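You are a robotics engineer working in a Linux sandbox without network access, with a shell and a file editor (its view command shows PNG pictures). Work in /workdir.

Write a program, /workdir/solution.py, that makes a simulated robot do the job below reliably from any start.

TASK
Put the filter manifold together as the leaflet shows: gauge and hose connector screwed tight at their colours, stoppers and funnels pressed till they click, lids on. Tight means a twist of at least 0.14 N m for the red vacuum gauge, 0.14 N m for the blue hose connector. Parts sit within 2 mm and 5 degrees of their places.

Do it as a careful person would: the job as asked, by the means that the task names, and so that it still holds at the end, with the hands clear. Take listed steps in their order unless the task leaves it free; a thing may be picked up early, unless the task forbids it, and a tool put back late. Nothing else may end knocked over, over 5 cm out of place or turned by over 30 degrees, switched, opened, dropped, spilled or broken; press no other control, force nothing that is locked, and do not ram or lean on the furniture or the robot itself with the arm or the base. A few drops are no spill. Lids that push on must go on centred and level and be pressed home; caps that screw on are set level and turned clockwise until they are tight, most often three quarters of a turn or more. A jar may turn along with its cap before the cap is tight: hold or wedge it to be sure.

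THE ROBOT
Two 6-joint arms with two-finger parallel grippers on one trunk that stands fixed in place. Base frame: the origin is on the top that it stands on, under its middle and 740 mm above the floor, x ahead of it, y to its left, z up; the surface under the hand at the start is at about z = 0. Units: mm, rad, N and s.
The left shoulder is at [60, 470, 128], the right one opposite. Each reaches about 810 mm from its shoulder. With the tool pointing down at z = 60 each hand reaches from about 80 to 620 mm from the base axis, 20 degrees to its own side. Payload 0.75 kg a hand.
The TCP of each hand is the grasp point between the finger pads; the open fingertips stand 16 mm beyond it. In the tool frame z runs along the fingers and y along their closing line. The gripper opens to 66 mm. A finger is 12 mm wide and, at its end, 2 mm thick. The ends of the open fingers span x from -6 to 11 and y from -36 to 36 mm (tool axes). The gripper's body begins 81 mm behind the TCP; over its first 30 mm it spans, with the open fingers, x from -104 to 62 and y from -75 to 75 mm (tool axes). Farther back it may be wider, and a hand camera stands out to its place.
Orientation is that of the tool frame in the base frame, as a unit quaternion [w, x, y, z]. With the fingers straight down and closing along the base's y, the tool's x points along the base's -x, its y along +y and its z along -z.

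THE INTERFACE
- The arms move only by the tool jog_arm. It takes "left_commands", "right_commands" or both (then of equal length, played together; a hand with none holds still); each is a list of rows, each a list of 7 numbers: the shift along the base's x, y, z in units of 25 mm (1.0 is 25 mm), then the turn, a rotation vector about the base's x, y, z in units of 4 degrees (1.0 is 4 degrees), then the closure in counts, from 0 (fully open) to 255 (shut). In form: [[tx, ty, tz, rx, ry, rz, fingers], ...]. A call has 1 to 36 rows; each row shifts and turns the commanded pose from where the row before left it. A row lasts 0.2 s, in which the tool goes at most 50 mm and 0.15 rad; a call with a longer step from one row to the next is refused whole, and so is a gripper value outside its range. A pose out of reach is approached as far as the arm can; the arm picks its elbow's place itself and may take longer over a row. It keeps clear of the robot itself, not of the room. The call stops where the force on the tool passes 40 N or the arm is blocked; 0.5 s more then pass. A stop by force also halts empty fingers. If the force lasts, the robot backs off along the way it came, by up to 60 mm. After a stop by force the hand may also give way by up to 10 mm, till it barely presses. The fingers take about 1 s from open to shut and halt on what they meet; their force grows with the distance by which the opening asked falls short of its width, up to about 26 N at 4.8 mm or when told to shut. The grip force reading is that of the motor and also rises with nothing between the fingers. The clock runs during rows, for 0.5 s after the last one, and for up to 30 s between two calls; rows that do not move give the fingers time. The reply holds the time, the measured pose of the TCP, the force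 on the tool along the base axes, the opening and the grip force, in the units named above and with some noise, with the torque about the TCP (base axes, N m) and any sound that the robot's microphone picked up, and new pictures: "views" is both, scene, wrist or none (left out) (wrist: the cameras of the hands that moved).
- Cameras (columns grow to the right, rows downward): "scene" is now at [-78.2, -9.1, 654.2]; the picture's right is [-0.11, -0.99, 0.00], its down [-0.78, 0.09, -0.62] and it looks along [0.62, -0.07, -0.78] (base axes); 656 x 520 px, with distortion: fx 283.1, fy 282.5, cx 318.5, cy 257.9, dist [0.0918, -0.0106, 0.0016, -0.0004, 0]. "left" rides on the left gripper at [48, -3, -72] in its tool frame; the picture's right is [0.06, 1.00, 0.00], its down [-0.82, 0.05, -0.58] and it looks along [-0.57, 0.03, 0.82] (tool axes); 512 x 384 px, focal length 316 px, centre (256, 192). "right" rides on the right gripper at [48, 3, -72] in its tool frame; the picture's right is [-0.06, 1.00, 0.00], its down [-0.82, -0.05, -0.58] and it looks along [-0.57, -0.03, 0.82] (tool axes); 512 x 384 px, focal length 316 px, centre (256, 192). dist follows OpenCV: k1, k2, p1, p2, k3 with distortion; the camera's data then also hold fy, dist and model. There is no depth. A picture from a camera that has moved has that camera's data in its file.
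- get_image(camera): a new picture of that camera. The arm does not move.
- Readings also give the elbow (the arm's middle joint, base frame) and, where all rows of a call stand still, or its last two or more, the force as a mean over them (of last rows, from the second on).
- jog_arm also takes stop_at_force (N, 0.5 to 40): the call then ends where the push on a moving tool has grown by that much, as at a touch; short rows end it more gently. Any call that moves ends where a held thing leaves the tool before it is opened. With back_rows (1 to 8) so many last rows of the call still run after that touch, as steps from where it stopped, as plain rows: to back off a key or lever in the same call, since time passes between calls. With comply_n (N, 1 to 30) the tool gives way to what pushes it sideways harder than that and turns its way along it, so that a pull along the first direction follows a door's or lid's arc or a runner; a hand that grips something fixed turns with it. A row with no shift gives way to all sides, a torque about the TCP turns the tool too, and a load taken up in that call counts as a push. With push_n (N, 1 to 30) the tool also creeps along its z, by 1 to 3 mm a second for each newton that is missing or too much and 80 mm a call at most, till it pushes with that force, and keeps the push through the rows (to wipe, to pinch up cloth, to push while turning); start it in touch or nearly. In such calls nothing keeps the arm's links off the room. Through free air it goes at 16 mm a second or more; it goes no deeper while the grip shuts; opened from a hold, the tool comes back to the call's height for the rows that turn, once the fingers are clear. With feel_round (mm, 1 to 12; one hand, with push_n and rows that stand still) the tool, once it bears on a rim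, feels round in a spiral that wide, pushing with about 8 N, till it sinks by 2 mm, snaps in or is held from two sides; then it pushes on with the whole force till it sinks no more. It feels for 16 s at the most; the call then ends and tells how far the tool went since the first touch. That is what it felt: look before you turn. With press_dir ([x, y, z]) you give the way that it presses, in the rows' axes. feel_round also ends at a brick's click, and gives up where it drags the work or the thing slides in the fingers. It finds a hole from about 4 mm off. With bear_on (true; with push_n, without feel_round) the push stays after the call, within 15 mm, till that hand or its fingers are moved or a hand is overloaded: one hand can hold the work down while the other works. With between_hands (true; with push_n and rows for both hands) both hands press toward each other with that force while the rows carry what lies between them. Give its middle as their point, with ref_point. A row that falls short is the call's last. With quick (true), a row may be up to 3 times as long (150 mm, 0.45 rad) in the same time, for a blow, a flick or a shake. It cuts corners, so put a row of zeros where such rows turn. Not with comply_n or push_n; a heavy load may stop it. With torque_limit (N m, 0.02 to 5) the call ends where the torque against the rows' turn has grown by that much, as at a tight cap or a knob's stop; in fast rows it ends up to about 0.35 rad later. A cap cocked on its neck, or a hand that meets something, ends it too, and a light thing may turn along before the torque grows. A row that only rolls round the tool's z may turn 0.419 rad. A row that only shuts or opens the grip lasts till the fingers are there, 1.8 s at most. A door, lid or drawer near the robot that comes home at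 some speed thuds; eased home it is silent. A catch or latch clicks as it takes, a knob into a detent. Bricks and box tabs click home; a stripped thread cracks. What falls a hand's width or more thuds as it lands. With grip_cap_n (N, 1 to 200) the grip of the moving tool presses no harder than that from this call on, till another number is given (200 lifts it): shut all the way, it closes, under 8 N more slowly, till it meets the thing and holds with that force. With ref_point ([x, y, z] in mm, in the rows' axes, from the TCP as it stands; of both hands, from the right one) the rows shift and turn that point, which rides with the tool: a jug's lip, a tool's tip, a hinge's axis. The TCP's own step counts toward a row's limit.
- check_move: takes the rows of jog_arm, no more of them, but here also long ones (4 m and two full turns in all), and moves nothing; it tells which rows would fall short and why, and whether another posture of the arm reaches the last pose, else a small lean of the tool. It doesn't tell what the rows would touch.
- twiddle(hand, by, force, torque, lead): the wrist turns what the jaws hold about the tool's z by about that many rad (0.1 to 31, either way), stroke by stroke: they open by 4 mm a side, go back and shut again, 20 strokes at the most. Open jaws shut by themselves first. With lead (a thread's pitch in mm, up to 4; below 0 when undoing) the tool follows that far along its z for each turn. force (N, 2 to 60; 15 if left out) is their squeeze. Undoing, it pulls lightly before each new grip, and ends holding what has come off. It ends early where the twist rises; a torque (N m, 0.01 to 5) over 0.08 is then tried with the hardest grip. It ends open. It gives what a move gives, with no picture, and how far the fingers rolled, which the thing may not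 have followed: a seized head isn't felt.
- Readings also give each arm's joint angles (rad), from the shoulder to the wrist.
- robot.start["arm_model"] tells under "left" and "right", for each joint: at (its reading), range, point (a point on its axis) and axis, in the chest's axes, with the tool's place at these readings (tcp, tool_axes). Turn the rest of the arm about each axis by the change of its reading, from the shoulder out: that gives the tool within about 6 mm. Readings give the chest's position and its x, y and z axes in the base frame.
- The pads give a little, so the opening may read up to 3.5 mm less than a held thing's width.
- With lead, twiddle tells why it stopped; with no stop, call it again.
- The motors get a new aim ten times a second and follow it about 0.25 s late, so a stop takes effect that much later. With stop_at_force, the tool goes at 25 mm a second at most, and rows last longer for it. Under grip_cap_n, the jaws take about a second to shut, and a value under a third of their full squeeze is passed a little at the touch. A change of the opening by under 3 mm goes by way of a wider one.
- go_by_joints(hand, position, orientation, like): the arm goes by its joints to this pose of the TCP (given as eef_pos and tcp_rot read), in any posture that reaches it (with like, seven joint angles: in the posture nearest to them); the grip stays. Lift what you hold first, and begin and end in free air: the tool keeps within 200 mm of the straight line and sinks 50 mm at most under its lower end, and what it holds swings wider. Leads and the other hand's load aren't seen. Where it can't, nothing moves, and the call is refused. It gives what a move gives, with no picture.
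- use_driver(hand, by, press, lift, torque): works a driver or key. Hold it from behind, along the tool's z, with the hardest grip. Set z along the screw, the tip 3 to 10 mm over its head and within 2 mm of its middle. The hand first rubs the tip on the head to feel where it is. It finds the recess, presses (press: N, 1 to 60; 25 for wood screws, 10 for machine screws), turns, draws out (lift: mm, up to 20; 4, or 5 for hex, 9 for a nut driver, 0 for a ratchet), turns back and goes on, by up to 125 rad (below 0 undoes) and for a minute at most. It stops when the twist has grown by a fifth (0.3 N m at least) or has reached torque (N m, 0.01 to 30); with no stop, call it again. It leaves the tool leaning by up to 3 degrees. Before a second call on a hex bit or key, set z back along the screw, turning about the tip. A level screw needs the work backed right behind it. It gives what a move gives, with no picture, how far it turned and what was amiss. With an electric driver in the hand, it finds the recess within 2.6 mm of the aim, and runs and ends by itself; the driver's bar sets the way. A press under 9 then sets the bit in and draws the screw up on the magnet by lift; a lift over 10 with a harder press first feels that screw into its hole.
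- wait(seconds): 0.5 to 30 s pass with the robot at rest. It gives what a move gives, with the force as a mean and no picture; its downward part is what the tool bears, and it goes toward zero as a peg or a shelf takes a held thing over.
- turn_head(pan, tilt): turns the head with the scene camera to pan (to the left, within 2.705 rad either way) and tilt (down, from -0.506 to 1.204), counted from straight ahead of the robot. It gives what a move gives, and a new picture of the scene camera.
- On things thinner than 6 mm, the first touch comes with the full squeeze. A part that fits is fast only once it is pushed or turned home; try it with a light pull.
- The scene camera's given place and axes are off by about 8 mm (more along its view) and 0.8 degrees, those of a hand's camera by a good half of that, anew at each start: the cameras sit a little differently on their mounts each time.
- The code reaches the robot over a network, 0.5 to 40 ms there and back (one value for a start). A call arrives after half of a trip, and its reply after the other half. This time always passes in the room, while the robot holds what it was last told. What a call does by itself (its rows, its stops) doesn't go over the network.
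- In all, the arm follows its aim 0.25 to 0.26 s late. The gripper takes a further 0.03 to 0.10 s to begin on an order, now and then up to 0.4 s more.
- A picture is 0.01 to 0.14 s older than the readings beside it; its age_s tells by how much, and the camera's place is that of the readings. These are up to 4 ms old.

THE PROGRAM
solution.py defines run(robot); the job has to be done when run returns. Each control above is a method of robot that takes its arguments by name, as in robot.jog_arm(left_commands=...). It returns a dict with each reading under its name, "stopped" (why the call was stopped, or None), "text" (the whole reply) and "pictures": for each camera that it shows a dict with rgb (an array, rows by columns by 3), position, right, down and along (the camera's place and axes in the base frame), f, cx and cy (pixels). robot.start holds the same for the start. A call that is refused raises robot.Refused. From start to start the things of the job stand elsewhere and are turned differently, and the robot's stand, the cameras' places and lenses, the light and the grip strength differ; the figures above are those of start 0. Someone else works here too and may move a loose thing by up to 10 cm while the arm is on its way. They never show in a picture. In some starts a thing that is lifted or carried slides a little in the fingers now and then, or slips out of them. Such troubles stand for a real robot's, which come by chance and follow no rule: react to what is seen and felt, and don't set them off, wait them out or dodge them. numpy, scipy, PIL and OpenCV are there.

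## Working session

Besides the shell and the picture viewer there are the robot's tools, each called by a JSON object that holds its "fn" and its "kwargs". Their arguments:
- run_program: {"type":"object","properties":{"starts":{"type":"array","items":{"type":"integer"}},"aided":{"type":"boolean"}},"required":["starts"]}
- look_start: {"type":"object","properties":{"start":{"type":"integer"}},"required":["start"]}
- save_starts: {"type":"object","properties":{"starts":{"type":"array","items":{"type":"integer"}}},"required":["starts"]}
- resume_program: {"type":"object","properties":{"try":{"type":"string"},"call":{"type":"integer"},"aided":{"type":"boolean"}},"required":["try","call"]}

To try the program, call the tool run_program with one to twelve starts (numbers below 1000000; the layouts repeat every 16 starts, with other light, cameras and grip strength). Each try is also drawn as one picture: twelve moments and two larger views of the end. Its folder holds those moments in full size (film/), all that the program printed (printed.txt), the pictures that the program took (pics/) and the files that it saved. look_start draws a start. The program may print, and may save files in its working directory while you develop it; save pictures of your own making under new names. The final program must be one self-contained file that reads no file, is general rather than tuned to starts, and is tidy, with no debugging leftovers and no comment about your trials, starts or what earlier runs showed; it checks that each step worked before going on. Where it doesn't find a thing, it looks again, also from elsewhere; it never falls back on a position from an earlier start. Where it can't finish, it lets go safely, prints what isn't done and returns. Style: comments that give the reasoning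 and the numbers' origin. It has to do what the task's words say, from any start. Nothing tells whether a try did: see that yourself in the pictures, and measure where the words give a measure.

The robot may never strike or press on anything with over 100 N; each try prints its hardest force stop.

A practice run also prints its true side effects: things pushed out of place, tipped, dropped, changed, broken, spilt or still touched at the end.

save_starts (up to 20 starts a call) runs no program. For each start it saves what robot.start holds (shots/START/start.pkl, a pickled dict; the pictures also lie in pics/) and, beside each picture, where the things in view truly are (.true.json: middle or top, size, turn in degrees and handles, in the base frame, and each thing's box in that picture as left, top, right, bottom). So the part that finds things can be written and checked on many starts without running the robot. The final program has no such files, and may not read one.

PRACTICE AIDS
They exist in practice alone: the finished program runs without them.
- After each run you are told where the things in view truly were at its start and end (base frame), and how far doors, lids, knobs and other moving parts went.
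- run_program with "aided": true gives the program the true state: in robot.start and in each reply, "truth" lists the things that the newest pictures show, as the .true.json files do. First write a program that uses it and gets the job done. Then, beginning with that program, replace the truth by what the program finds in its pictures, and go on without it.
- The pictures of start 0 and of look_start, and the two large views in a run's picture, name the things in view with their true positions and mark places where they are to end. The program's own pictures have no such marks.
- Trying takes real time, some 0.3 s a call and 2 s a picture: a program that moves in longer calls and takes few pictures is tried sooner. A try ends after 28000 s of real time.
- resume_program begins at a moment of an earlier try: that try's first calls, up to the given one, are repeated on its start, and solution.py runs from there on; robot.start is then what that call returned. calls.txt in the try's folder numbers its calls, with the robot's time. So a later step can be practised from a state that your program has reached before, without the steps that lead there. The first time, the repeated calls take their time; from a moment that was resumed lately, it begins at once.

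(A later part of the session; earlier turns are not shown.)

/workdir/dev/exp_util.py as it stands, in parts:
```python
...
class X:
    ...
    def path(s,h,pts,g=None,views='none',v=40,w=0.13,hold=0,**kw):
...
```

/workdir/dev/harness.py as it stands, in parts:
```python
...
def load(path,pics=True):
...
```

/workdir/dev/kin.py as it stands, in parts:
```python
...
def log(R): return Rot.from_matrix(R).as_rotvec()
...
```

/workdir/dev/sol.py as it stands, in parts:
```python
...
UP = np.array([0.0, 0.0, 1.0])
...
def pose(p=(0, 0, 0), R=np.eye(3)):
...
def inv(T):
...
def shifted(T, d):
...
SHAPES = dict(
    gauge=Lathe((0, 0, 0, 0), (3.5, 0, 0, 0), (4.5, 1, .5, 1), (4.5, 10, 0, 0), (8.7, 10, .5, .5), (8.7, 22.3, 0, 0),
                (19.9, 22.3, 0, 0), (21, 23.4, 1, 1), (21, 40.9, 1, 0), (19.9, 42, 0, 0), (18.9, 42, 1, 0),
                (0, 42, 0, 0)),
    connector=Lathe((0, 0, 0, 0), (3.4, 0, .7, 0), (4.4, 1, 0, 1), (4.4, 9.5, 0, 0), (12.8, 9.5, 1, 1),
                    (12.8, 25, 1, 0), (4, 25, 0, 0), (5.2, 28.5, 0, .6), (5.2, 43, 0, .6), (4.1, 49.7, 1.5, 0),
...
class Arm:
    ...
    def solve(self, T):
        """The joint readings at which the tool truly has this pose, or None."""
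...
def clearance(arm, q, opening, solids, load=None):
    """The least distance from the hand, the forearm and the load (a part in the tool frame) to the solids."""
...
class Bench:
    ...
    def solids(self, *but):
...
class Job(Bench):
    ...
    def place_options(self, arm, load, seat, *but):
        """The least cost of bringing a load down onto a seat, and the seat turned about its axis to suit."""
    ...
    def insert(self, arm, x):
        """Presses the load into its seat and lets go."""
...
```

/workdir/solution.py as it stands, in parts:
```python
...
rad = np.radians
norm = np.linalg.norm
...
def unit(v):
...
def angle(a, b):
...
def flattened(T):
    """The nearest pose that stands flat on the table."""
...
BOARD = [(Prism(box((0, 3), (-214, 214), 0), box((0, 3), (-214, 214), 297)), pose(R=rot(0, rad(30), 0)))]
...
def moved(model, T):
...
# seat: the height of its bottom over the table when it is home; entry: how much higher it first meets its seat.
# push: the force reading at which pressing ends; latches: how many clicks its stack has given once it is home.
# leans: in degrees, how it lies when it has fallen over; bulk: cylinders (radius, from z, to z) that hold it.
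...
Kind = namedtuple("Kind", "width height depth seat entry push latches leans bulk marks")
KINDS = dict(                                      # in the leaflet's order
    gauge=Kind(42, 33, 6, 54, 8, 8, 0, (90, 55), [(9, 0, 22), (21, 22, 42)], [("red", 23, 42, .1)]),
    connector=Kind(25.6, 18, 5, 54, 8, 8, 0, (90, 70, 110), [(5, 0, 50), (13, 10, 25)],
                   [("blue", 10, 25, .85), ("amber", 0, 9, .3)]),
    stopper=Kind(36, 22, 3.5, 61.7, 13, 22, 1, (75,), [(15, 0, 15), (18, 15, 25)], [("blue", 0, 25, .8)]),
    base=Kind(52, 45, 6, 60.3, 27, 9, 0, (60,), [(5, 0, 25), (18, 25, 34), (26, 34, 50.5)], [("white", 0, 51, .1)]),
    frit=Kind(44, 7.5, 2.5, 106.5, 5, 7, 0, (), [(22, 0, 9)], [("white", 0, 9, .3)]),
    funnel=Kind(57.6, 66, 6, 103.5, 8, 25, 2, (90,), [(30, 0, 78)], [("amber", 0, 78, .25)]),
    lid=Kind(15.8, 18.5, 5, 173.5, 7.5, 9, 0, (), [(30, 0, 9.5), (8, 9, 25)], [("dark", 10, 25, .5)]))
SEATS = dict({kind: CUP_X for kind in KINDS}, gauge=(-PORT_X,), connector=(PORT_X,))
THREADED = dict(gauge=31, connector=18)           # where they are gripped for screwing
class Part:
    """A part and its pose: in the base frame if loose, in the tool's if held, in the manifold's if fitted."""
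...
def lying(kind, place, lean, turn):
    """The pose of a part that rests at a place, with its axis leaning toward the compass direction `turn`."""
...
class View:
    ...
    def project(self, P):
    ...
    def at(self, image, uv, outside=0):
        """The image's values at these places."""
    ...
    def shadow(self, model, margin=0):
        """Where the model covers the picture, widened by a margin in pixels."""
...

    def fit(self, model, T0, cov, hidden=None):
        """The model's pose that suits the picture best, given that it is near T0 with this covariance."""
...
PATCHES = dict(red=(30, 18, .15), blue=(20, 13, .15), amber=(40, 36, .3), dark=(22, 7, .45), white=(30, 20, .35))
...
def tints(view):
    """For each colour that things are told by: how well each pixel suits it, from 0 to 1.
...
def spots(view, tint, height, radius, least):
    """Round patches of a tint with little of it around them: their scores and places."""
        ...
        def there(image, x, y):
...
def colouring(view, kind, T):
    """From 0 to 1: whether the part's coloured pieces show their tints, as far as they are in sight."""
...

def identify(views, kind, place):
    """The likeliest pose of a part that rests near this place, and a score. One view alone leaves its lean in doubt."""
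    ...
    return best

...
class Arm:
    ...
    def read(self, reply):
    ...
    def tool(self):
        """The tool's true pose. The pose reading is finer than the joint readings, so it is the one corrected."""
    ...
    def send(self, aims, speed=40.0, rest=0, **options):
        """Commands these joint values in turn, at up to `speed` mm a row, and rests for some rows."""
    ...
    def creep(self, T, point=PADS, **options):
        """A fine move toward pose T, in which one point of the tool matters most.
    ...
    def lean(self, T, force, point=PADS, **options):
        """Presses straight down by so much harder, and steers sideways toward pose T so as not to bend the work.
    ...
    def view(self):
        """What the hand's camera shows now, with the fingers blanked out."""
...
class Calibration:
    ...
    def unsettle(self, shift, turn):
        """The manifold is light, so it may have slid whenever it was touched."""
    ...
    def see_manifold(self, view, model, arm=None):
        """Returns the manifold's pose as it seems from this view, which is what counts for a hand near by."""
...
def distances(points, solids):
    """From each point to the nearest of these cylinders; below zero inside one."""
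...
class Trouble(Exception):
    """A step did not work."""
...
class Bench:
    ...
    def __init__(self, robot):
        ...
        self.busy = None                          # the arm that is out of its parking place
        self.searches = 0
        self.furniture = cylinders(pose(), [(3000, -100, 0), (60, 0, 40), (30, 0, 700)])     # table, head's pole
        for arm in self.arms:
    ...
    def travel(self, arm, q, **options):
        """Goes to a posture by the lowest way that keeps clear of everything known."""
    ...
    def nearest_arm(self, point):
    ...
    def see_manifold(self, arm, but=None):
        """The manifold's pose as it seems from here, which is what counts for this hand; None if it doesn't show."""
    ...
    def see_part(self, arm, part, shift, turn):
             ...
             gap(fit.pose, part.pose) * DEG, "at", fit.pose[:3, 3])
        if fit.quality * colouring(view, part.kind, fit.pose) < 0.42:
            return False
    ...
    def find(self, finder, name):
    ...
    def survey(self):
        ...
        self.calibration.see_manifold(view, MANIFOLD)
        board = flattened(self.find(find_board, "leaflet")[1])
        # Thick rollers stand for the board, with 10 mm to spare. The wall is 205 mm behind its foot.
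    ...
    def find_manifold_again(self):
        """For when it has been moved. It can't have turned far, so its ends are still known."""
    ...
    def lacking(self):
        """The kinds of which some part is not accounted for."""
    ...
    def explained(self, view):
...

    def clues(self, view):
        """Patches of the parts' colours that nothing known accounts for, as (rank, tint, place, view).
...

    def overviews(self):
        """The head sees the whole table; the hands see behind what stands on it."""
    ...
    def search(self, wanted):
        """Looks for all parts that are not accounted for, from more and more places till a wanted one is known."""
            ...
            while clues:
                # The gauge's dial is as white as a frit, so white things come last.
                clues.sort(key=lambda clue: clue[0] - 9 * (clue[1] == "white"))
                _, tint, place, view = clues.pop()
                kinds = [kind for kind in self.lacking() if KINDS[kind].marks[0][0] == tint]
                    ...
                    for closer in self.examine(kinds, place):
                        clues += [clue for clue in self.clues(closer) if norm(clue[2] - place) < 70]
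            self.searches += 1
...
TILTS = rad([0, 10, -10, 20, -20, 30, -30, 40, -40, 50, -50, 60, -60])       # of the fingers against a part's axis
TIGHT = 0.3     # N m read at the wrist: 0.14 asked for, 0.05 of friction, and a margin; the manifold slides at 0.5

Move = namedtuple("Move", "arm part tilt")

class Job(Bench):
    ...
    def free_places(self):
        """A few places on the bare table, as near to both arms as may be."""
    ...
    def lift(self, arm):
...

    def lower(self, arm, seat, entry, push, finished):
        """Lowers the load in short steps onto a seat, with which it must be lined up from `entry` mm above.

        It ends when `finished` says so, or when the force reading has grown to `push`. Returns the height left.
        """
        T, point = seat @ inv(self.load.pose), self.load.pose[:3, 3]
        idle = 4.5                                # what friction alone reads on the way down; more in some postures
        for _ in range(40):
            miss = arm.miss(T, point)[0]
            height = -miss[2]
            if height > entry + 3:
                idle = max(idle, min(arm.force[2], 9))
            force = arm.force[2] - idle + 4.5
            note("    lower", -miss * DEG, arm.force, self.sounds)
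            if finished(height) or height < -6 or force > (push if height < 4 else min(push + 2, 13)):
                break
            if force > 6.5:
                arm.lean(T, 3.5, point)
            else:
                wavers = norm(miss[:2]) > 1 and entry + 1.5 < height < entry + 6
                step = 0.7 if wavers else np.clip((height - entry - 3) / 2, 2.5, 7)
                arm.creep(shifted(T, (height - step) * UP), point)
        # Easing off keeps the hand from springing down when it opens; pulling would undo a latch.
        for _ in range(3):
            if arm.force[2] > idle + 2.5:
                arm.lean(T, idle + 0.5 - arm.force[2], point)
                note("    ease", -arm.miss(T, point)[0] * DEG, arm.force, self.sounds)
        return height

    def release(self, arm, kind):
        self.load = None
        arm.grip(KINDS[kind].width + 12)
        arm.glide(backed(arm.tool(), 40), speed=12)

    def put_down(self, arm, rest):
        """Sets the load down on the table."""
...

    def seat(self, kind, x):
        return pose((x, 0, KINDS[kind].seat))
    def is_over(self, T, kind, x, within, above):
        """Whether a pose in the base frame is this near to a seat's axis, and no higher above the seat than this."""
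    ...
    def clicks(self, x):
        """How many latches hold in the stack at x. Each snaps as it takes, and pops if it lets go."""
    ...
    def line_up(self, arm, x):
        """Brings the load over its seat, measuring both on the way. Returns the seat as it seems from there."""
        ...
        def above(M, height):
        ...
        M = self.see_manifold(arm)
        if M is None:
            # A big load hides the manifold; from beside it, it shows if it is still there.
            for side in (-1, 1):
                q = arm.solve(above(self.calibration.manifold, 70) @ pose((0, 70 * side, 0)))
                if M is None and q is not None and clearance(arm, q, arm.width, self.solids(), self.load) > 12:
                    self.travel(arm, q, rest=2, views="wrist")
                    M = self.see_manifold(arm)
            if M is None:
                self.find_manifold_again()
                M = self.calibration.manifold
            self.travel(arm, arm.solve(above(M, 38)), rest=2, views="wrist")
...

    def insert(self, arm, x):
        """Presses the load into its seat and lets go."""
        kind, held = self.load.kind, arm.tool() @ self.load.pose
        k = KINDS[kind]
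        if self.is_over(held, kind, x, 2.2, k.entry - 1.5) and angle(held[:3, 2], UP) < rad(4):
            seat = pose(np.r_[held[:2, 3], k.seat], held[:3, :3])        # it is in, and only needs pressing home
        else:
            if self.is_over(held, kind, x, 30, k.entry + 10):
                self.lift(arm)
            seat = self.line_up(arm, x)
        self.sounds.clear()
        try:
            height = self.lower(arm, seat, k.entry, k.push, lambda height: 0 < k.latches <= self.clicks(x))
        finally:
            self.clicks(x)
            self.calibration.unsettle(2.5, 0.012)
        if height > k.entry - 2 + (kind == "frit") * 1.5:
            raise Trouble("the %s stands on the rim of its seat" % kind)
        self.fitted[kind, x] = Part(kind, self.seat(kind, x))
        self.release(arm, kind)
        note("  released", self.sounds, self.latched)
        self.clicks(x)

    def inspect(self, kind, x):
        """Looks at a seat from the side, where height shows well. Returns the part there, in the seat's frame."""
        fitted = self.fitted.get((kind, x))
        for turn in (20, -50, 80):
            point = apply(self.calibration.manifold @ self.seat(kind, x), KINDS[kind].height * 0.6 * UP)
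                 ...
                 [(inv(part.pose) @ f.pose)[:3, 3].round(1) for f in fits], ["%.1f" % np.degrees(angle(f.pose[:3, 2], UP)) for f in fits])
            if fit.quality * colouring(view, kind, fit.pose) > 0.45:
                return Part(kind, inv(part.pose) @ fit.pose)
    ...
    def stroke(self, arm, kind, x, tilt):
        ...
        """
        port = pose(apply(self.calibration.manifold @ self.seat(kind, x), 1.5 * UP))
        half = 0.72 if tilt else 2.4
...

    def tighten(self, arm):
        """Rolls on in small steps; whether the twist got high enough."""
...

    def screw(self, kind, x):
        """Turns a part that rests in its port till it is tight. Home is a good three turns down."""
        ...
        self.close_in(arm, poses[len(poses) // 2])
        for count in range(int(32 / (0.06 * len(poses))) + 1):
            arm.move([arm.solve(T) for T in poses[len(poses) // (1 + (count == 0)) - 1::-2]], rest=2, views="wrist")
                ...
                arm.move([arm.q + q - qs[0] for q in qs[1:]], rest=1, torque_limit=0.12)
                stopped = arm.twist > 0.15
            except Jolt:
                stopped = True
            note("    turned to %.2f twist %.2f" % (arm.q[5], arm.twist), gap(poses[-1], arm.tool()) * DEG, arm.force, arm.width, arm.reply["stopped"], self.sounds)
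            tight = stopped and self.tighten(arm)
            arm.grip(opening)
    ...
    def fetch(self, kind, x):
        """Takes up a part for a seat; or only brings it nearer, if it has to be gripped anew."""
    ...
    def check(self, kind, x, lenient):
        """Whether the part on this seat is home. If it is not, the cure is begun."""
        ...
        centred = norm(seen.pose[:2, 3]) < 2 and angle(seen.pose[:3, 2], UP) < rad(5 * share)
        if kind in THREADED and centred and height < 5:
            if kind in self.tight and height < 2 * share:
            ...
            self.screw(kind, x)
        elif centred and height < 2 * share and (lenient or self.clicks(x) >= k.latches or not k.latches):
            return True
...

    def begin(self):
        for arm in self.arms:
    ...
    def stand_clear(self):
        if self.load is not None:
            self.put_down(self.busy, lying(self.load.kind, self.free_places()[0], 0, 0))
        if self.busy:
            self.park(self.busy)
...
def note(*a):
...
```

```bash
cd /workdir && cat > dev/ck.py <<'EOF'
import sys,pickle; sys.path.insert(0,'/workdir/dev')
from sol import *
from harness import load
np.set_printoptions(precision=1,suppress=True,linewidth=200)
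class U(pickle.Unpickler):
    def persistent_load(s,p): return None if p in('robot','pic') else SHAPES[p[6:]]
def job(run,n): return U(open(f'/workdir/runs/{run}/ck_{n}.pkl','rb')).load()
def views(run):
    out=[]
    with open(f'/workdir/runs/{run}/views.pkl','rb') as f:
        while True:
            try: out.append(U(f).load())
            except EOFError: return out
EOF
python - <<'EOF'
import sys; sys.path.insert(0,'/workdir/dev')
from ck import *
j=job('016_start15',545); arm=j.busy
seat=j.place_options(arm,j.load,j.calibration.manifold@j.seat('funnel',-82.8))[1]
for side in (-1,1):
    q=arm.solve(shifted(seat@inv(j.load.pose),78*UP)@pose((0,70*side,0)))
    print(q, q is not None and clearance(arm,q,arm.width,j.solids(),j.load))
print(arm.solve(seat@inv(j.load.pose)))
EOF
grep lower runs/016_start15/notes.txt | awk '($1>=355&&$1<=366)||($1>=397&&$1<=406)||($1>=418&&$1<=427)||($1>=480&&$1<=486)||($1>=558&&$1<=566)||($1>=642&&$1<=652)' | cut -c1-100
```

```text
None False
None False
[ 1.2  0.6  1.  -0.   1.3  0. ]
355     lower [-0.2 -0.8 22.7 -0.2 -0.1 -0.3] [ 0.5 -0.5  3. ] []
356     lower [ 0.  -0.5 19.2 -0.2  0.1  0.1] [0.8 2.1 3.4] []
357     lower [ 0.  -0.3 18.   0.   0.2 -0. ] [1.1 0.7 3.7] []
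358     lower [ 0.1  0.7 14.8  0.2 -0.1 -0.3] [1.5 0.5 2.9] []
359     lower [ 0.3  0.3 12.7 -0.1 -0.3  0.3] [1.2 0.4 2.4] []
360     lower [ 0.  -0.4  9.9  0.1 -0.1 -0.3] [0.7 2.5 2.5] []
361     lower [ 0.5 -0.4  6.  -0.1  0.1  0.2] [-2.8 -2.8 -0.4] []
362     lower [-0.1 -0.3  3.2 -0.   0.   0.2] [1.5 1.8 3.5] []
363     lower [ 0.4  0.5  2.5  0.1 -0.2 -0.3] [ 0.7 -0.3  3.8] []
364     lower [-0.2 -0.  -1.4  0.   0.2  0.2] [0.6 2.4 6.3] []
365     lower [ 0.1 -0.2 -1.4 -0.1 -0.2  0.2] [-0.7 -0.4  9.1] []
397     lower [ 0.   0.2  5.7 -0.1  0.5  0.3] [-4.2  6.7  1.4] []
398     lower [-0.1  0.2  4.1  0.2  0.5  0.3] [-4.   9.2  0.9] []
399     lower [-0.3  0.3  2.5  0.5  0.1  0.3] [-3.9  9.9  1.1] []
400     lower [-0.1  0.1  1.2  0.6  0.4  0.4] [-5.7 10.4  5.1] []
401     lower [-0.   0.1  1.3  0.7  0.   0.3] [-6.7 14.7  4.6] []
402     lower [-0.  -0.1  1.2  0.5  0.3  0.5] [-9.2 17.   6.4] []
403     lower [-0.1 -0.2  1.3  0.5  0.4  0.2] [-10.   18.4   6.9] []
404     lower [-0.1 -0.3  1.2  0.5  0.4  0.1] [-3.9  4.8 19.1] []
418     lower [-0.   0.   3.9 -0.  -0.  -0. ] [ 5.4 10.9  1.6] []
419     lower [ 0.3  0.3  3.7  0.2 -0.1 -0. ] [5.3 9.5 2.9] []
420     lower [ 0.3  0.3  3.6  0.4 -0.2 -0.2] [4.8 9.6 4.2] []
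421     lower [ 0.4 -0.4  2.4  0.6 -0.3 -0.2] [5.8 8.4 4.9] ['snap']
422     lower [ 0.4 -0.3  2.4  0.8 -0.4 -0.2] [5.  7.6 6.6] ['snap']
423     lower [ 0.2 -0.6  2.5  0.7 -0.6 -0.3] [-0.7 -3.6  0.9] ['snap']
424     lower [ 0.1 -0.7  2.5  0.8 -0.3 -0.5] [1.7 2.3 7. ] ['snap']
425     lower [ 0.1 -0.6  2.5  0.8 -0.3 -0.7] [-1.8 -3.5  5.5] ['snap']
426     lower [ 0.3 -0.6  2.4  0.7 -0.6 -0.7] [ 2.8  4.3 15.4] ['snap']
480     lower [ 0.   0.1  7.2  0.2 -0.3 -0.2] [0.3 1.1 1.3] []
481     lower [ 1.5  0.8  3.8 -0.1  0.1  0.5] [ 0.3 -3.   3.8] []
482     lower [-0.2  0.4  2.   0.1 -0.1 -0.1] [-2.3  8.6 -0.4] []
483     lower [ 0.5 -0.4  1.4 -0.2  0.1  0.1] [-0.5  0.   3.6] []
484     lower [ 0.7 -1.   1.2 -0.4 -0.2  0. ] [ 2.  -1.8  7.3] []
558     lower [ 1.2 -1.   9.2  0.3 -0.2  0. ] [ 5.1 14.3  4.4] []
559     lower [ 1.2 -0.4  9.1  0.8 -0.3  0. ] [ 5.7 12.4  4.8] []
560     lower [ 1.  -0.1  9.4  0.9 -0.6 -0.1] [2.5 4.5 0. ] []
561     lower [-1.6  0.4  9.3  0.9 -0.4  0.2] [5.8 9.2 3.2] []
562     lower [ 0.4 -0.2  3.   1.1  0.1 -0.3] [2.4 8.4 1.6] []
563     lower [ 0.6 -0.   2.5  1.  -0.4 -0.4] [ 5.1 11.5  7.1] []
564     lower [ 0.5 -0.2  2.5  1.  -0.4 -0.4] [1.6 3.  2.4] []
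565     lower [-0.5 -0.1  2.5  0.9 -0.3  0.5] [1.7 2.5 1.8] ['snap']
642     lower [ 1.8 -1.   1.8  0.6  0.2  0.2] [3.3 9.8 3.7] []
643     lower [ 0.5 -0.   2.   1.  -0.6  0.9] [3.7 7.2 4.3] []
644     lower [ 0.4 -0.7  1.9  1.2 -0.3  2. ] [3.3 9.8 5.7] []
645     lower [ 0.4 -1.4  1.8  0.  -0.2  0.2] [-2.1 -9.2 -2.2] []
646     lower [-0.3  1.   1.5  0.3  0.2 -0.3] [-3.3 -9.3  0. ] []
647     lower [-0.4  0.9  1.4  0.3  0.2 -0.3] [-1.  -0.6  6.3] []
648     lower [-0.8  1.1  1.6  0.2 -0.3 -0.3] [-0.1 -1.6  7.2] []
649     lower [-0.7  0.7  1.5  0.2 -0.1 -0.5] [-0.3 -0.6 10.2] []
```

```bash
cd /workdir && cat > dev/heard.py <<'EOF'
import sys; sys.path.insert(0,'/workdir/dev')
from harness import *
for run in sys.argv[1:]:
    L=load(f'/workdir/runs/{run}/log.pkl',pics=False)
    print(run,[(e['n'],e['r']['heard']) for e in L if e['r'].get('heard')],[(e['n'],e['r']['stopped'][:70]) for e in L if e['r'].get('stopped') and 'torque' not in e['r']['stopped']])
EOF
python dev/heard.py 016_start15 016_start8; grep "released\|STEP" runs/016_start15/notes.txt | awk '$1>254' | cut -c1-80; grep lower runs/016_start15/notes.txt | awk '($1>=586&&$1<=596)||($1>=612&&$1<=622)' | cut -c1-100
```

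```text
016_start15 [(275, 'snap'), (305, 'snap'), (332, 'snap'), (406, 'pop'), (421, 'snap'), (565, 'snap'), (593, 'snap'), (619, 'snap')] []
016_start8 [(281, 'snap'), (309, 'snap'), (336, 'snap'), (417, 'pop'), (449, 'pop'), (450, 'snap')] []
279   released [] {-82.8: 0, 0.0: 0, 82.8: 1, -138.3: 0, 138.3: 0}
280 STEP stopper 0.0 clock 969.9
309   released [] {-82.8: 0, 0.0: 1, 82.8: 1, -138.3: 0, 138.3: 0}
310 STEP stopper -82.8 clock 1019.4
336   released [] {-82.8: 1, 0.0: 1, 82.8: 1, -138.3: 0, 138.3: 0}
337 STEP base 82.8 clock 1055.5
369   released [] {-82.8: 1, 0.0: 1, 82.8: 1, -138.3: 0, 138.3: 0}
370 STEP base 0.0 clock 1108.8
409   released [] {-82.8: 1, 0.0: 0, 82.8: 1, -138.3: 0, 138.3: 0}
430   released [] {-82.8: 1, 0.0: 1, 82.8: 1, -138.3: 0, 138.3: 0}
431 STEP base -82.8 clock 1204.5
463   released [] {-82.8: 1, 0.0: 1, 82.8: 1, -138.3: 0, 138.3: 0}
464 STEP frit 82.8 clock 1259.0
488   released [] {-82.8: 1, 0.0: 1, 82.8: 1, -138.3: 0, 138.3: 0}
490 STEP frit 0.0 clock 1314.4
513   released [] {-82.8: 1, 0.0: 1, 82.8: 1, -138.3: 0, 138.3: 0}
514 STEP frit -82.8 clock 1358.1
535   released [] {-82.8: 1, 0.0: 1, 82.8: 1, -138.3: 0, 138.3: 0}
536 STEP funnel -82.8 clock 1393.4
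568   released [] {-82.8: 2, 0.0: 1, 82.8: 1, -138.3: 0, 138.3: 0}
570 STEP funnel 0.0 clock 1478.2
596   released [] {-82.8: 2, 0.0: 2, 82.8: 1, -138.3: 0, 138.3: 0}
597 STEP funnel 82.8 clock 1523.5
622   released [] {-82.8: 2, 0.0: 2, 82.8: 2, -138.3: 0, 138.3: 0}
623 STEP lid -82.8 clock 1561.8
653   released [] {-82.8: 2, 0.0: 2, 82.8: 2, -138.3: 0, 138.3: 0}
655 STEP lid 0.0 clock 1622.4
685   released [] {-82.8: 2, 0.0: 2, 82.8: 2, -138.3: 0, 138.3: 0}
686 STEP lid 82.8 clock 1671.9
714   released [] {-82.8: 2, 0.0: 2, 82.8: 2, -138.3: 0, 138.3: 0}
586     lower [ 1.4 -0.7  9.7  0.2 -0.3 -0.2] [ 6.6 10.   2.2] []
587     lower [-0.5 -0.1  9.   0.3 -0.   0.1] [4.2 9.1 1.1] []
588     lower [-0.4  0.   5.6  0.3 -0.1  0.2] [ 6.6 11.4  1.9] []
589     lower [-0.1  0.8  5.4  0.6 -0.2 -0. ] [ 3.6  6.9 -1. ] []
590     lower [ 1.7 -1.2  2.9  0.3 -0.1 -0.2] [ 4.  10.7  2.9] []
591     lower [ 0.9 -0.5  1.4  0.3 -0.4 -0.2] [4.5 8.5 2.3] []
592     lower [ 0.7 -0.3  0.8  0.9  0.1 -0.1] [3.4 9.2 4.9] []
593     lower [ 0.3 -0.1  0.1  0.8 -0.4 -0.1] [4.6 8.6 5.1] ['snap']
612     lower [ 0.2  0.3 11.8  0.6 -0.3 -0. ] [5.2 6.8 1.4] []
613     lower [-0.8 -0.2  9.8  0.5 -0.1 -0. ] [4.9 7.6 2.3] []
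614     lower [ 0.3 -0.   7.7  0.6 -0.3 -0. ] [5.1 7.2 1.8] []
615     lower [ 0.3  0.2  5.9  0.7 -0.4  0.1] [4.8 8.3 2.8] []
616     lower [-0.1 -0.1  4.5  0.5 -0.6 -0.4] [4.5 7.3 1.6] []
617     lower [ 0.6  0.3  1.4  0.8 -0.5 -0.3] [3.9 8.9 1.6] []
618     lower [-0.3 -0.1  0.6  0.8 -0.3 -0. ] [5.1 8.9 3.8] []
619     lower [-0.4  0.5 -0.3  0.9 -0.7  0.1] [4.5 7.6 5.1] ['snap']
```

```bash
cd /workdir && grep "lower\|ease\|released\|inspect\|pick" runs/016_start15/notes.txt | awk '($1>=385&&$1<=410)' | cut -c1-100;  grep "lower\|ease\|released\|inspect\|pick" runs/016_start8/notes.txt | awk '($1>=404&&$1<=422)||($1>=440&&$1<=458)' | cut -c1-110; python dev/t_q.py 016_start15:396:406 016_start8:412:418
```

```text
385     lower [-0.4 -0.3 29.5 -0.4 -0.2  0. ] [  6.8 -13.7   3. ] []
386     lower [ 2.3  1.5 27.8 -0.4 -0.2  0.2] [  6.8 -13.3   3. ] []
387     lower [-0.5  0.1 27.8 -0.4 -0.1 -0.7] [ 4.  -6.6 -1.1] []
388     lower [ 0.8 -0.5 25.2 -0.6 -0.5 -0.3] [  6.  -11.5   2.5] []
389     lower [ 0.3  0.8 22.2 -0.6 -0.2 -0.4] [  5.6 -12.6   2.2] []
390     lower [ 0.3  0.5 20.3 -0.7 -0.2 -0.4] [  6.7 -12.    1.5] []
391     lower [-0.   0.1 18.3 -0.8 -0.6 -0.5] [  5.  -10.2   2.1] []
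392     lower [ 0.5 -0.1 17.2 -0.9 -0.3 -0.4] [  4.6 -10.5   2.5] []
393     lower [ 0.1  0.2 14.4 -1.  -0.4 -0.5] [  5.8 -11.1   2.1] []
394     lower [ 0.   0.3 12.1 -1.  -0.4 -0.5] [  5.2 -12.1   2.9] []
395     lower [ 0.2  0.1  9.7 -1.1 -0.6 -0.2] [  5.9 -10.9   1.1] []
396     lower [-0.5  0.2  7.2  0.2 -0.1 -0.1] [-5.6 12.3 -2.6] []
397     lower [ 0.   0.2  5.7 -0.1  0.5  0.3] [-4.2  6.7  1.4] []
398     lower [-0.1  0.2  4.1  0.2  0.5  0.3] [-4.   9.2  0.9] []
399     lower [-0.3  0.3  2.5  0.5  0.1  0.3] [-3.9  9.9  1.1] []
400     lower [-0.1  0.1  1.2  0.6  0.4  0.4] [-5.7 10.4  5.1] []
401     lower [-0.   0.1  1.3  0.7  0.   0.3] [-6.7 14.7  4.6] []
402     lower [-0.  -0.1  1.2  0.5  0.3  0.5] [-9.2 17.   6.4] []
403     lower [-0.1 -0.2  1.3  0.5  0.4  0.2] [-10.   18.4   6.9] []
404     lower [-0.1 -0.3  1.2  0.5  0.4  0.1] [-3.9  4.8 19.1] []
405     ease [ 0.7 -1.3  1.8  0.1  0.3  0.2] [-4.3  5.   7.7] []
406     ease [ 2.  -4.1  2.6 -0.5 -0.1  0.1] [-2.4  1.8  4.9] ['pop']
409   released [] {-82.8: 1, 0.0: 0, 82.8: 1, -138.3: 0, 138.3: 0}
410 inspect base 0.0 ['0.74', '0.74'] colour 1.00 [array([-0.2,  0.1,  1.5]), array([-0.2,  0. ,  1.
410 pick base right tilt 0
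404     lower [-0.   0.9  6.3 -0.1 -0.1  0.4] [  7.3 -12.1   1.2] []
405     lower [ 0.2  0.5  6.  -0.3 -0.2  0.4] [  7.3 -11.2   1.4] []
406     lower [ 0.1 -0.3  2.7 -0.6 -0.2  1.1] [  7.2 -10.    0.7] []
407     lower [ 0.1 -0.3  1.4 -0.7 -0.2  1. ] [ 5.9 -8.7  1.8] []
408     lower [ 0.1 -0.1  0.9 -0.8 -0.8  1.5] [  6.2 -10.1   3.6] []
409     lower [ 0.  -0.3  1.  -1.2 -0.6  1.6] [  4.2 -10.3   4. ] []
410     lower [ 0.3  0.1  1.  -0.4 -0.2  0. ] [-7.3  8.6 -1.4] []
411     lower [ 0.4 -0.1  1.  -0.1  0.2  0.3] [-7.8 12.   1.8] []
412     lower [ 0.5 -0.2  0.9  0.1  0.1  0.1] [-7.1 12.8  4.9] []
413     lower [ 0.6 -0.2  0.8  0.2 -0.1 -0.5] [-7.7 12.6  4.4] []
414     lower [ 0.6 -0.3  0.8  0.1 -0.1 -0.7] [-9.2 14.9  8. ] []
415     lower [ 0.5 -0.2  0.8  0.1  0.2 -0.7] [-2.3  3.6 15.4] []
416     ease [ 0.6 -0.8  0.9 -0.   0.1 -0.7] [-2.8  4.5  7.3] []
417     ease [ 0.6 -2.   1.8 -0.3  0.2 -0.6] [-2.4  5.2  1.2] ['pop']
420   released [] {-82.8: 1, 0.0: 0, 82.8: 1, -138.3: 0, 138.3: 0}
421 inspect base 0.0 ['0.76', '0.74'] colour 1.00 [array([1. , 0.1, 0.5]), array([1.4, 0.5, 0.2])] ['0.4', '0.
421 pick base left tilt 0
440     lower [-0.4  0.1 19.5 -0.5 -0.6  0.1] [  6.  -10.6   1.5] []
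441     lower [-0.5 -0.2 17.5 -0.8 -0.3  0.1] [  5.6 -10.    3.2] []
442     lower [-0.3 -0.2 15.5 -0.6 -0.6 -0.1] [  6.4 -10.5   1.6] []
443     lower [-0.4  0.  13.3 -0.7 -0.7  0.2] [ 5.2 -9.2  1.7] []
444     lower [-0.1 -0.1 12.3 -1.  -0.4  0.2] [ 5.1 -9.1  1.2] []
445     lower [-0.4 -0.4 10.1 -0.8 -0.8  0.1] [ 5.1 -8.5  1.7] []
446     lower [-0.3  0.1  7.4 -1.1 -0.6  0.1] [ 5.3 -8.4  1.5] []
447     lower [-0.1  0.5  5.1 -0.1  0.   0.1] [-6.9 10.6 -1.9] []
448     lower [-0.3 -0.2  3.7 -0.  -0.   0. ] [-7.   9.4  1.4] []
449     lower [ 0.5 -1.3  2.3 -0.2 -0.1  0.1] [-6.7  8.5  3.5] ['pop']
450     lower [ 0.1 -0.7  2.4  0.   0.1  0. ] [-8.6 11.5  2.7] ['pop', 'snap']
451     lower [ 0.3 -0.7  2.4  0.   0.1 -0.3] [-7.8 10.2  4.7] ['pop', 'snap']
452     lower [ 0.1 -0.5  2.4  0.4  0.4 -0.2] [-8.4 11.8  5.5] ['pop', 'snap']
453     lower [ 0.1 -0.5  2.4  0.4  0.4 -0.1] [-3.   2.9 13.2] ['pop', 'snap']
454     ease [ 0.  -0.5  2.4  0.5  0.3  0. ] [-4.2  5.4  6.9] ['pop', 'snap']
457   released [] {-82.8: 1, 0.0: 0, 82.8: 1, -138.3: 0, 138.3: 0}
458 inspect base -82.8 ['0.81', '0.81'] colour 1.00 [array([-0.1,  0.2,  0.6]), array([-0. ,  0.4,  0.6])] ['0
458 pick frit left tilt 30
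396 l 4 daim [ -0.   54.5 -44.3   4.7  39.    1.7] dq [  0.  22. -33.   0.  35.   1.] lead [  4.4 -15.1  -4.9   3.1  -4.9   2.9]
397 l 2 daim [-11.3   4.5  -0.    2.5  -8.2   2.5] dq [-5.  4. -4. 12.  1. -1.] lead [ -1.9 -14.5  -0.9  -6.5 -14.    6.4]
398 l 2 daim [10.5  4.5  0.  -6.5 -1.9  1.2] dq [ 2.  3.  0. -5. -1.  5.] lead [  6.6 -13.1  -0.9  -8.  -15.    2.6]
399 l 2 daim [ 2.6  4.2  0.  -5.8 -2.1  0.7] dq [ 3.  4.  0. -9.  0.  2.] lead [  6.2 -12.8  -0.9  -4.7 -17.    1.2]
400 l 2 daim [-12.6   4.1  -0.    8.9  -2.6  -0. ] dq [-2.  3.  0.  5.  0.  0.] lead [ -4.3 -11.7  -0.9  -0.9 -19.6   1.2]
401 l 2 daim [ 8.9  3.9  0.  -4.  -1.9  0. ] dq [ 2.  0.  0. -5.  0.  1.] lead [  2.5  -7.8  -0.9   0.1 -21.5   0.2]
402 l 2 daim [-9.4  3.9 -0.   5.7 -1.5  0.6] dq [-2.  0. -2.  5.  0.  0.] lead [ -4.9  -3.8   1.1   0.8 -23.    0.8]
403 l 2 daim [ 0.   3.9  0.  -0.  -0.7 -9.4] dq [ 0.  0.  0.  2.  0. -3.] lead [ -4.9   0.1   1.1  -1.2 -23.7  -5.6]
404 l 4 daim [ 0.4  3.  13.8 -0.9 -7.1  0.8] dq [ 0.  0.  0.  0. -2. -4.] lead [ -4.4   3.1  14.9  -2.1 -28.9  -0.8]
405 l 7 daim [  0.4 -36.8 -10.7  -3.3 -13.2   0.6] dq [ 0. -2.  2.  0. -5.  2.] lead [ -4.  -31.7   2.1  -5.4 -37.1  -2.2]
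406 l 3 daim [  0.7 -11.    5.   -1.9  -6.2   1. ] dq [  0.  -1.   2.   0. -14.   0.] lead [ -3.3 -41.7   5.2  -7.3 -29.3  -1.2]
[-0.6 -0.2  1.8 -0.   1.6 -0. ]
412 l 2 daim [  4.8   4.2  -0.   -5.2   0.  -10.1] dq [ 2.  2. -5. -4.  6. -2.] lead [  0.4  -1.9   1.3  -0.7 -10.4  -7.4]
413 l 2 daim [ -5.9   4.1  -0.    6.8   0.9 -13.2] dq [  0.   2.   0.   2.   1. -11.] lead [ -5.5   0.2   1.3   4.1 -10.6  -9.6]
414 l 2 daim [-1.   4.1  0.   4.6  0.7 -3.5] dq [-2.  0. -2.  2.  0. -5.] lead [-4.5  4.2  3.3  6.7 -9.9 -8.1]
415 l 4 daim [-0.3  6.8  8.1 -1.1  1.2 -0.3] dq [-2.  0.  0.  5.  0. -3.] lead [-2.8 11.1 11.4  0.6 -8.7 -5.4]
416 l 7 daim [  1.6 -26.9 -12.1   6.1 -11.5   0.9] dq [ 0.  0.  0.  2. -1.  0.] lead [ -1.2 -15.8  -0.7   4.7 -19.2  -4.6]
417 l 3 daim [ 0.8 -7.9  0.7  0.5 -4.   0.7] dq [ 0.  0. -2.  3. -4. -2.] lead [ -0.4 -23.7   2.    2.2 -19.2  -1.9]
418 l 3 daim [0. 0. 0. 0. 0. 0.] dq [ 0.  0.  2.  2. -2.  0.] lead [ -0.4 -23.7   0.    0.2 -17.2  -1.9]
[-0.6 -0.2  1.8  0.   1.6  0. ]
```

```bash
cd /workdir && cat > dev/ed.py <<'EOF'
def sub(name,old,new,count=1):
    import glob
    p=glob.glob(f'/workdir/dev/src/{name}*.py')[0]; s=open(p).read()
    assert s.count(old)==count,(name,s.count(old),old[:60])
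    open(p,'w').write(s.replace(old,new))
def between(name,start,end,new):
    import glob
    p=glob.glob(f'/workdir/dev/src/{name}*.py')[0]; s=open(p).read()
    assert s.count(start)==1,(name,s.count(start),start); i=s.index(start); j=s.index(end,i+1) if end else len(s)
    open(p,'w').write(s[:i]+new+s[j:])
EOF
python - <<'EOF'
import sys; sys.path.insert(0,'/workdir/dev')
from ed import *
# seats and latches
sub('25','Kind(42, 33, 6, 54, 8, 8, 0,','Kind(42, 33, 6, 52.7, 9.3, 8, 0,')
sub('25','Kind(25.6, 18, 5, 54, 8, 8, 0,','Kind(25.6, 18, 5, 52.5, 9.5, 8, 0,')
sub('25','Kind(52, 45, 6, 60.3, 27, 9, 0,','Kind(52, 45, 6, 60.7, 26.5, 9, 1,')
sub('25','Kind(44, 7.5, 2.5, 106.5, 5, 7, 0,','Kind(44, 7.5, 2.5, 106.5, 5, 7, 1,')
sub('25','Kind(15.8, 18.5, 5, 173.5, 7.5, 9, 0,','Kind(15.8, 18.5, 5, 173.8, 7.2, 9, 2,')
sub('25','Kind(36, 22, 3.5, 61.7, 13, 22, 1,','Kind(36, 22, 3.5, 61.7, 13, 9, 1,')
sub('25','Kind(57.6, 66, 6, 103.5, 8, 25, 2,','Kind(57.6, 66, 6, 103.5, 8, 9, 2,')
sub('25',"# push: the force reading at which pressing ends; latches: how many clicks its stack has given once it is home.",
 "# push: the force reading that shows it to be down; latches: how many clicks its stack has given once it is home.")
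# colour only as a hint once the place is known
sub('60','if fit.quality * colouring(view, part.kind, fit.pose) < 0.42:','if credit(view, part.kind, fit) < 0.4:')
sub('35','def identify(views','''def credit(view, kind, fit):
    """How sure it is that a part is where it was expected. Colour counts less here: the hand shades what is near."""
    return fit.quality * (0.6 + 0.4 * colouring(view, kind, fit.pose))


def identify(views''')
sub('70','if fit.quality * colouring(view, kind, fit.pose) > 0.45:','if credit(view, kind, fit) > 0.45:')
# search order
sub('60','        self.searches = 0\n','        self.searches, self.board = 0, None\n')
sub('60','board = flattened(self.find(find_board, "leaflet")[1])','self.board = board = flattened(self.find(find_board, "leaflet")[1])')
between('60','    def clues(self','    def overviews','''    def clues(self, view, handicap=0.0):
        """Patches of the parts' colours that nothing known accounts for, as (rank, tint, place, view)."""
        free, leaflet, clues = ~self.explained(view), view.shadow(moved(BOARD, self.board), 6), []
        for tint, patch in PATCHES.items():
            for score, place in spots(view, tints(view)[tint] * free, *patch):
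                if tint == "white":               # so are the gauge's dial and the leaflet, hence these come last
                    score -= 9 + 0.5 * view.at(leaflet, view.project(place[None]))[0]
                else:                             # so are the hoses' sleeves, which lie far out
                    score -= norm(place - self.calibration.manifold[:3, 3]) / 700
                if distances(place[None], np.array(self.furniture))[0] > 3:
                    clues.append((score - handicap, tint, place, view))
        return clues

''')
sub('60','''                # The gauge's dial is as white as a frit, so white things come last.
                clues.sort(key=lambda clue: clue[0] - 9 * (clue[1] == "white"))
''','''                clues.sort(key=lambda clue: clue[0] + 0.35 * (self.nearest_arm(clue[2]) is self.busy))
''')
sub('60','self.clues(closer) if','self.clues(closer, 0.7) if')
# lowering
between('70','    def lower(self','    def release','''    def lower(self, arm, seat, entry, push, finished):
        """Lowers the load in short steps onto a seat, with which it must be lined up from `entry` mm above.

        It ends when `finished` says so, or when the force reading has grown to `push`. Returns the height left.
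        """
        T, point, guided = seat @ inv(self.load.pose), self.load.pose[:3, 3], False
        idle = 4.5                                # what friction alone reads on the way down; more in some postures
        for _ in range(45):
            miss = arm.miss(T, point)[0]
            height = -miss[2]
            if height > entry + 3:
                idle = max(idle, min(arm.force[2], 9))
            force = arm.force[2] - idle + 4.5
            note("    lower", -miss * DEG, arm.force, self.sounds)
            if finished(height) or height < -6 or force > (push if height < entry - 3 else min(push + 2, 13)):
                break
            # A step errs by about 1 mm, which is more than some seats allow. So it waits for a good one.
            astray = norm(miss[:2]) > 1.1 and entry - 1.5 < height < entry + 6
            if force > 6.5:
                if height < entry - 3 and not guided:
                    # The seat knows best by now; steering against it would lever the stopper out of its latch.
                    T, guided = shifted(arm.tool(), -height * UP), True
                arm.lean(T, 0.5 if astray else 3.5, point)
            else:
                step = np.clip((height - entry) / 4, 0.2, 1) if astray else np.clip((height - entry - 3) / 2, 2.5, 7)
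                arm.creep(shifted(T, (height - step) * UP), point)
        # Easing off a little keeps the hand from springing down when it opens; pulling would undo a latch.
        if force > 10:
            arm.lean(arm.tool(), 0.7 * (7 - force), point)
            note("    ease", -arm.miss(T, point)[0] * DEG, arm.force, self.sounds)
        return height

''')
between('70','            # A big load hides the manifold','            if M is None:\n                self.find_manifold_again()','''            # A big load hides the manifold; from beside it, it shows if it is still there.
            over = above(self.calibration.manifold, 60)
            inward = unit((arm.shoulder - over[:3, 3]) * (1, 1, 0))
            qs = [arm.solve(shifted(over @ pose((0, side, 0)), pull * inward)) for pull in (10, 60) for side in (-70, 70)]
            for q in qs:
                if M is None and q is not None and clearance(arm, q, arm.width, self.solids(), self.load) > 12:
                    self.travel(arm, q, rest=2, views="wrist")
                    M = self.see_manifold(arm)
''')
between('70','    def insert(self','    def inspect','''    def insert(self, arm, x):
        """Presses the load into its seat and lets go."""
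        kind, held = self.load.kind, arm.tool() @ self.load.pose
        k = KINDS[kind]
        inside = self.is_over(held, kind, x, 2.2, k.entry - 1.5) and angle(held[:3, 2], UP) < rad(4)
        if inside:                                # it only needs pressing home
            seat = pose(np.r_[held[:2, 3], k.seat], held[:3, :3])
        else:
            if self.is_over(held, kind, x, 30, k.entry + 10):
                self.lift(arm)
            seat = self.line_up(arm, x)
        wants_click = self.clicks(x) < k.latches

        def finished(height):
            # The base's stem slides in freely. Held to the end, it would lever at the stopper.
            return self.clicks(x) >= k.latches if wants_click else kind == "base" and not inside and height < 8
        try:
            height = self.lower(arm, seat, k.entry, LATCH_PUSH if wants_click else k.push, finished)
        finally:
            self.calibration.unsettle(2.5, 0.012)
        if height > k.entry - 2 + (kind == "frit") * 1.5:
            raise Trouble("the %s stands on the rim of its seat" % kind)
        self.fitted[kind, x] = Part(kind, self.seat(kind, x))
        self.release(arm, kind)
        note("  released", self.sounds, self.latched[x])

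''')
sub('70','''Move = namedtuple''','''LATCH_PUSH = 24     # N read at the wrist, at which pressing for a click is given up; a latch takes 2 to 7

Move = namedtuple''')
sub('70','''        fitted = self.fitted.get((kind, x))
        for turn in (20''','''        fitted, M = self.fitted.get((kind, x)), None
        for turn in (20''')
sub('70','self.seat(kind, x), 1.5 * UP))','self.seat(kind, x), 2.8 * UP))')
sub('70','centred and height < 5:','centred and height < 6.5:')
sub('70','(lenient or self.clicks(x) >= k.latches or not k.latches)','(lenient or self.clicks(x) >= k.latches)')
sub('70','''        if kind in THREADED and centred''','''        note("check", self.clicks(x), k.latches)
        if kind in THREADED and centred''')
between('70','    def fit(self','    def begin','''    def advance(self, kind, x, checks, troubles):
        """Does the next thing for one seat, whatever the state of affairs. Whether its part is seen to be home."""
        note("TRY")
        if (kind, x) in self.fitted:
            return self.check(kind, x, next(checks) > 2)
        if self.load is not None:
            self.insert(self.busy, x)
        else:
            if kind in self.lacking() and (troubles or all(part.kind != kind for part in self.loose)):
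                self.search(kind)
            self.fetch(kind, x)
        return False

    def fit(self, kind, x):
        """Works on one seat till its part is home. If it fails again and again, the part is gripped anew."""
        checks = itertools.count(1)
        for troubles in range(9):
            try:
                if troubles:
                    self.recover(kind, x)
                    if self.load is not None and troubles % 3 == 0:
                        self.set_aside()
                if any(self.advance(kind, x, checks, troubles) for _ in range(18)):
                    self.clicks(x)
                    return
                break
            except (Trouble, Jolt, self.robot.Refused) as trouble:
                note("TROUBLE", kind, x, repr(trouble))
                print("Trying again: %s" % trouble)
        raise Trouble("the %s will not go home" % kind)

''')
sub('70','''            self.put_down(self.busy, lying(self.load.kind, self.free_places()[0], 0, 0))
        if self.busy:''','''            self.set_aside()
        if self.busy:''')
sub('70','''    def seat(self, kind, x):''','''    def set_aside(self):
        arm = self.busy
        places = self.free_places()
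        if not places:
            raise Trouble("no room on the table")
        rests = [lying(self.load.kind, place, 0, 0) for place in places]
        self.put_down(arm, min(rests, key=lambda rest: self.place_options(arm, self.load, rest)[0]))

    def seat(self, kind, x):''')
# tightening, net of the twist that free turning reads
between('70','    def tighten(self','    def screw','''    def tighten(self, arm, idle):
        """Rolls on in small steps; whether the twist got high enough over what free turning reads."""
        most = 0
        for _ in range(10):
            arm.send([arm.aim - (0, 0, 0, 0, 0, 0.025 * arm.sign)], rest=2)
            most = max(most, arm.twist - idle)
            note("    tighten q6 %.3f twist %.2f" % (arm.q[5], arm.twist), arm.width, self.sounds)
            if most > 1.8 * TIGHT:                # the manifold would slide at 0.5 N m
                break
        return most > 1.25 * TIGHT                # weak fingers slip a little sooner

''')
between('70','TIGHT = 0.3','\n','TIGHT = 0.14        # N m')
sub('70','''        for count in range(int(32 /''','''        idle = [0.06]                             # the twist that the wrist's own friction reads
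        for count in range(int(32 /''')
sub('70','''                stopped = arm.twist > 0.15
''','''                stopped = arm.twist > 0.15
                idle += [arm.twist] * (not stopped)
''')
sub('70','self.tighten(arm)','self.tighten(arm, np.median(idle))')
EOF
python dev/build.py dev && python -c "import ast;ast.parse(open('/workdir/solution.py').read())"; cat > dev/brief.py <<'EOF'
import sys,re,glob,os
sys.path.insert(0,'/workdir/dev')
from harness import load
for d in sorted(glob.glob('/workdir/runs/%s_*'%sys.argv[1]),key=lambda s:int(s.split('start')[1])):
    T=open(d+'/notes.txt').read().splitlines(); L=load(d+'/log.pkl',pics=False)
    ex=[l for l in T if ' examine ' in l]
    print('==',os.path.basename(d),'calls',L[-1]['n'],'clock %.0f'%L[-1]['r']['clock'],'examined',len(ex),T[-1][-12:],'heard',' '.join('%d%s'%(e['n'],e['r']['heard']) for e in L if e['r'].get('heard') and e['r']['heard']!='snap'))
    out=[]
    for l in T:
        w=l.split()
        if len(w)<2: continue
        if w[1]=='STEP': out.append('|%s %s'%(w[0],w[2][:4]))
        elif w[1]=='pick': out.append(w[3][0]+w[5])
        elif w[1]=='screw': out.append('S'+w[3][0]+w[5])
        elif w[1]=='TROUBLE': out.append('!%s:%s'%(w[0],re.sub(r'^\w+\(.(the )?','',' '.join(w[4:]))[:46].rstrip("')\"")))
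        elif w[1]=='travel' and float(w[-1])<-3: out.append('spare%s@%s'%(w[-1],w[0]))
    print(' '.join(out))
EOF
python dev/brief.py 016
```

```text
== 016_start8 calls 539 clock 1395 examined 31  END cpu 118 heard 417pop 449pop
|21 gaug r30 Sl0 |167 conn r0 !186:connector stands on the rim of its seat Sr0 |259 stop r10 |286 stop l10 |314 stop l0 |341 base r0 |373 base l20 |421 base l0 |458 frit l30 !460:frit is not where it was l30 !471:frit is not where it was l30 !482:frit is not where it was l30 !493:frit is not where it was l30 !504:frit is not where it was l30 !515:frit is not where it was l30 !526:frit is not where it was l30 !537:frit is not where it was
== 016_start15 calls 716 clock 1719 examined 32  END cpu 153 heard 406pop
|21 gaug r30 Sl0 |174 conn r0 Sr0 |254 stop r10 |280 stop l10 |310 stop l0 |337 base r0 |370 base l10 r0 |431 base l0 |464 frit l30 |490 frit l10 |514 frit l0 |536 funn r20 |570 funn r10 |597 funn r0 |623 lid r30 |655 lid r10 |686 lid r0
```

```bash
cd /workdir && (nohup sh -c 'while true; do echo $(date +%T) $(cat /sys/fs/cgroup/memory.current 2>/dev/null) $(ps -eo rss,cmd | grep robot_link | grep -v grep | awk "{s+=\$1;n++} END {print n,s}"); sleep 60; done' > tmp/mem.log 2>&1 &) ; sleep 1; cat tmp/mem.log; free -m; df -h /workdir | tail -1
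```

```text
23:04:38
               total        used        free      shared  buff/cache   available
Mem:            3984         359        3498          13         351        3625
Swap:              0           0           0
/dev/vda        252G  2.6G   79G   4% /
```

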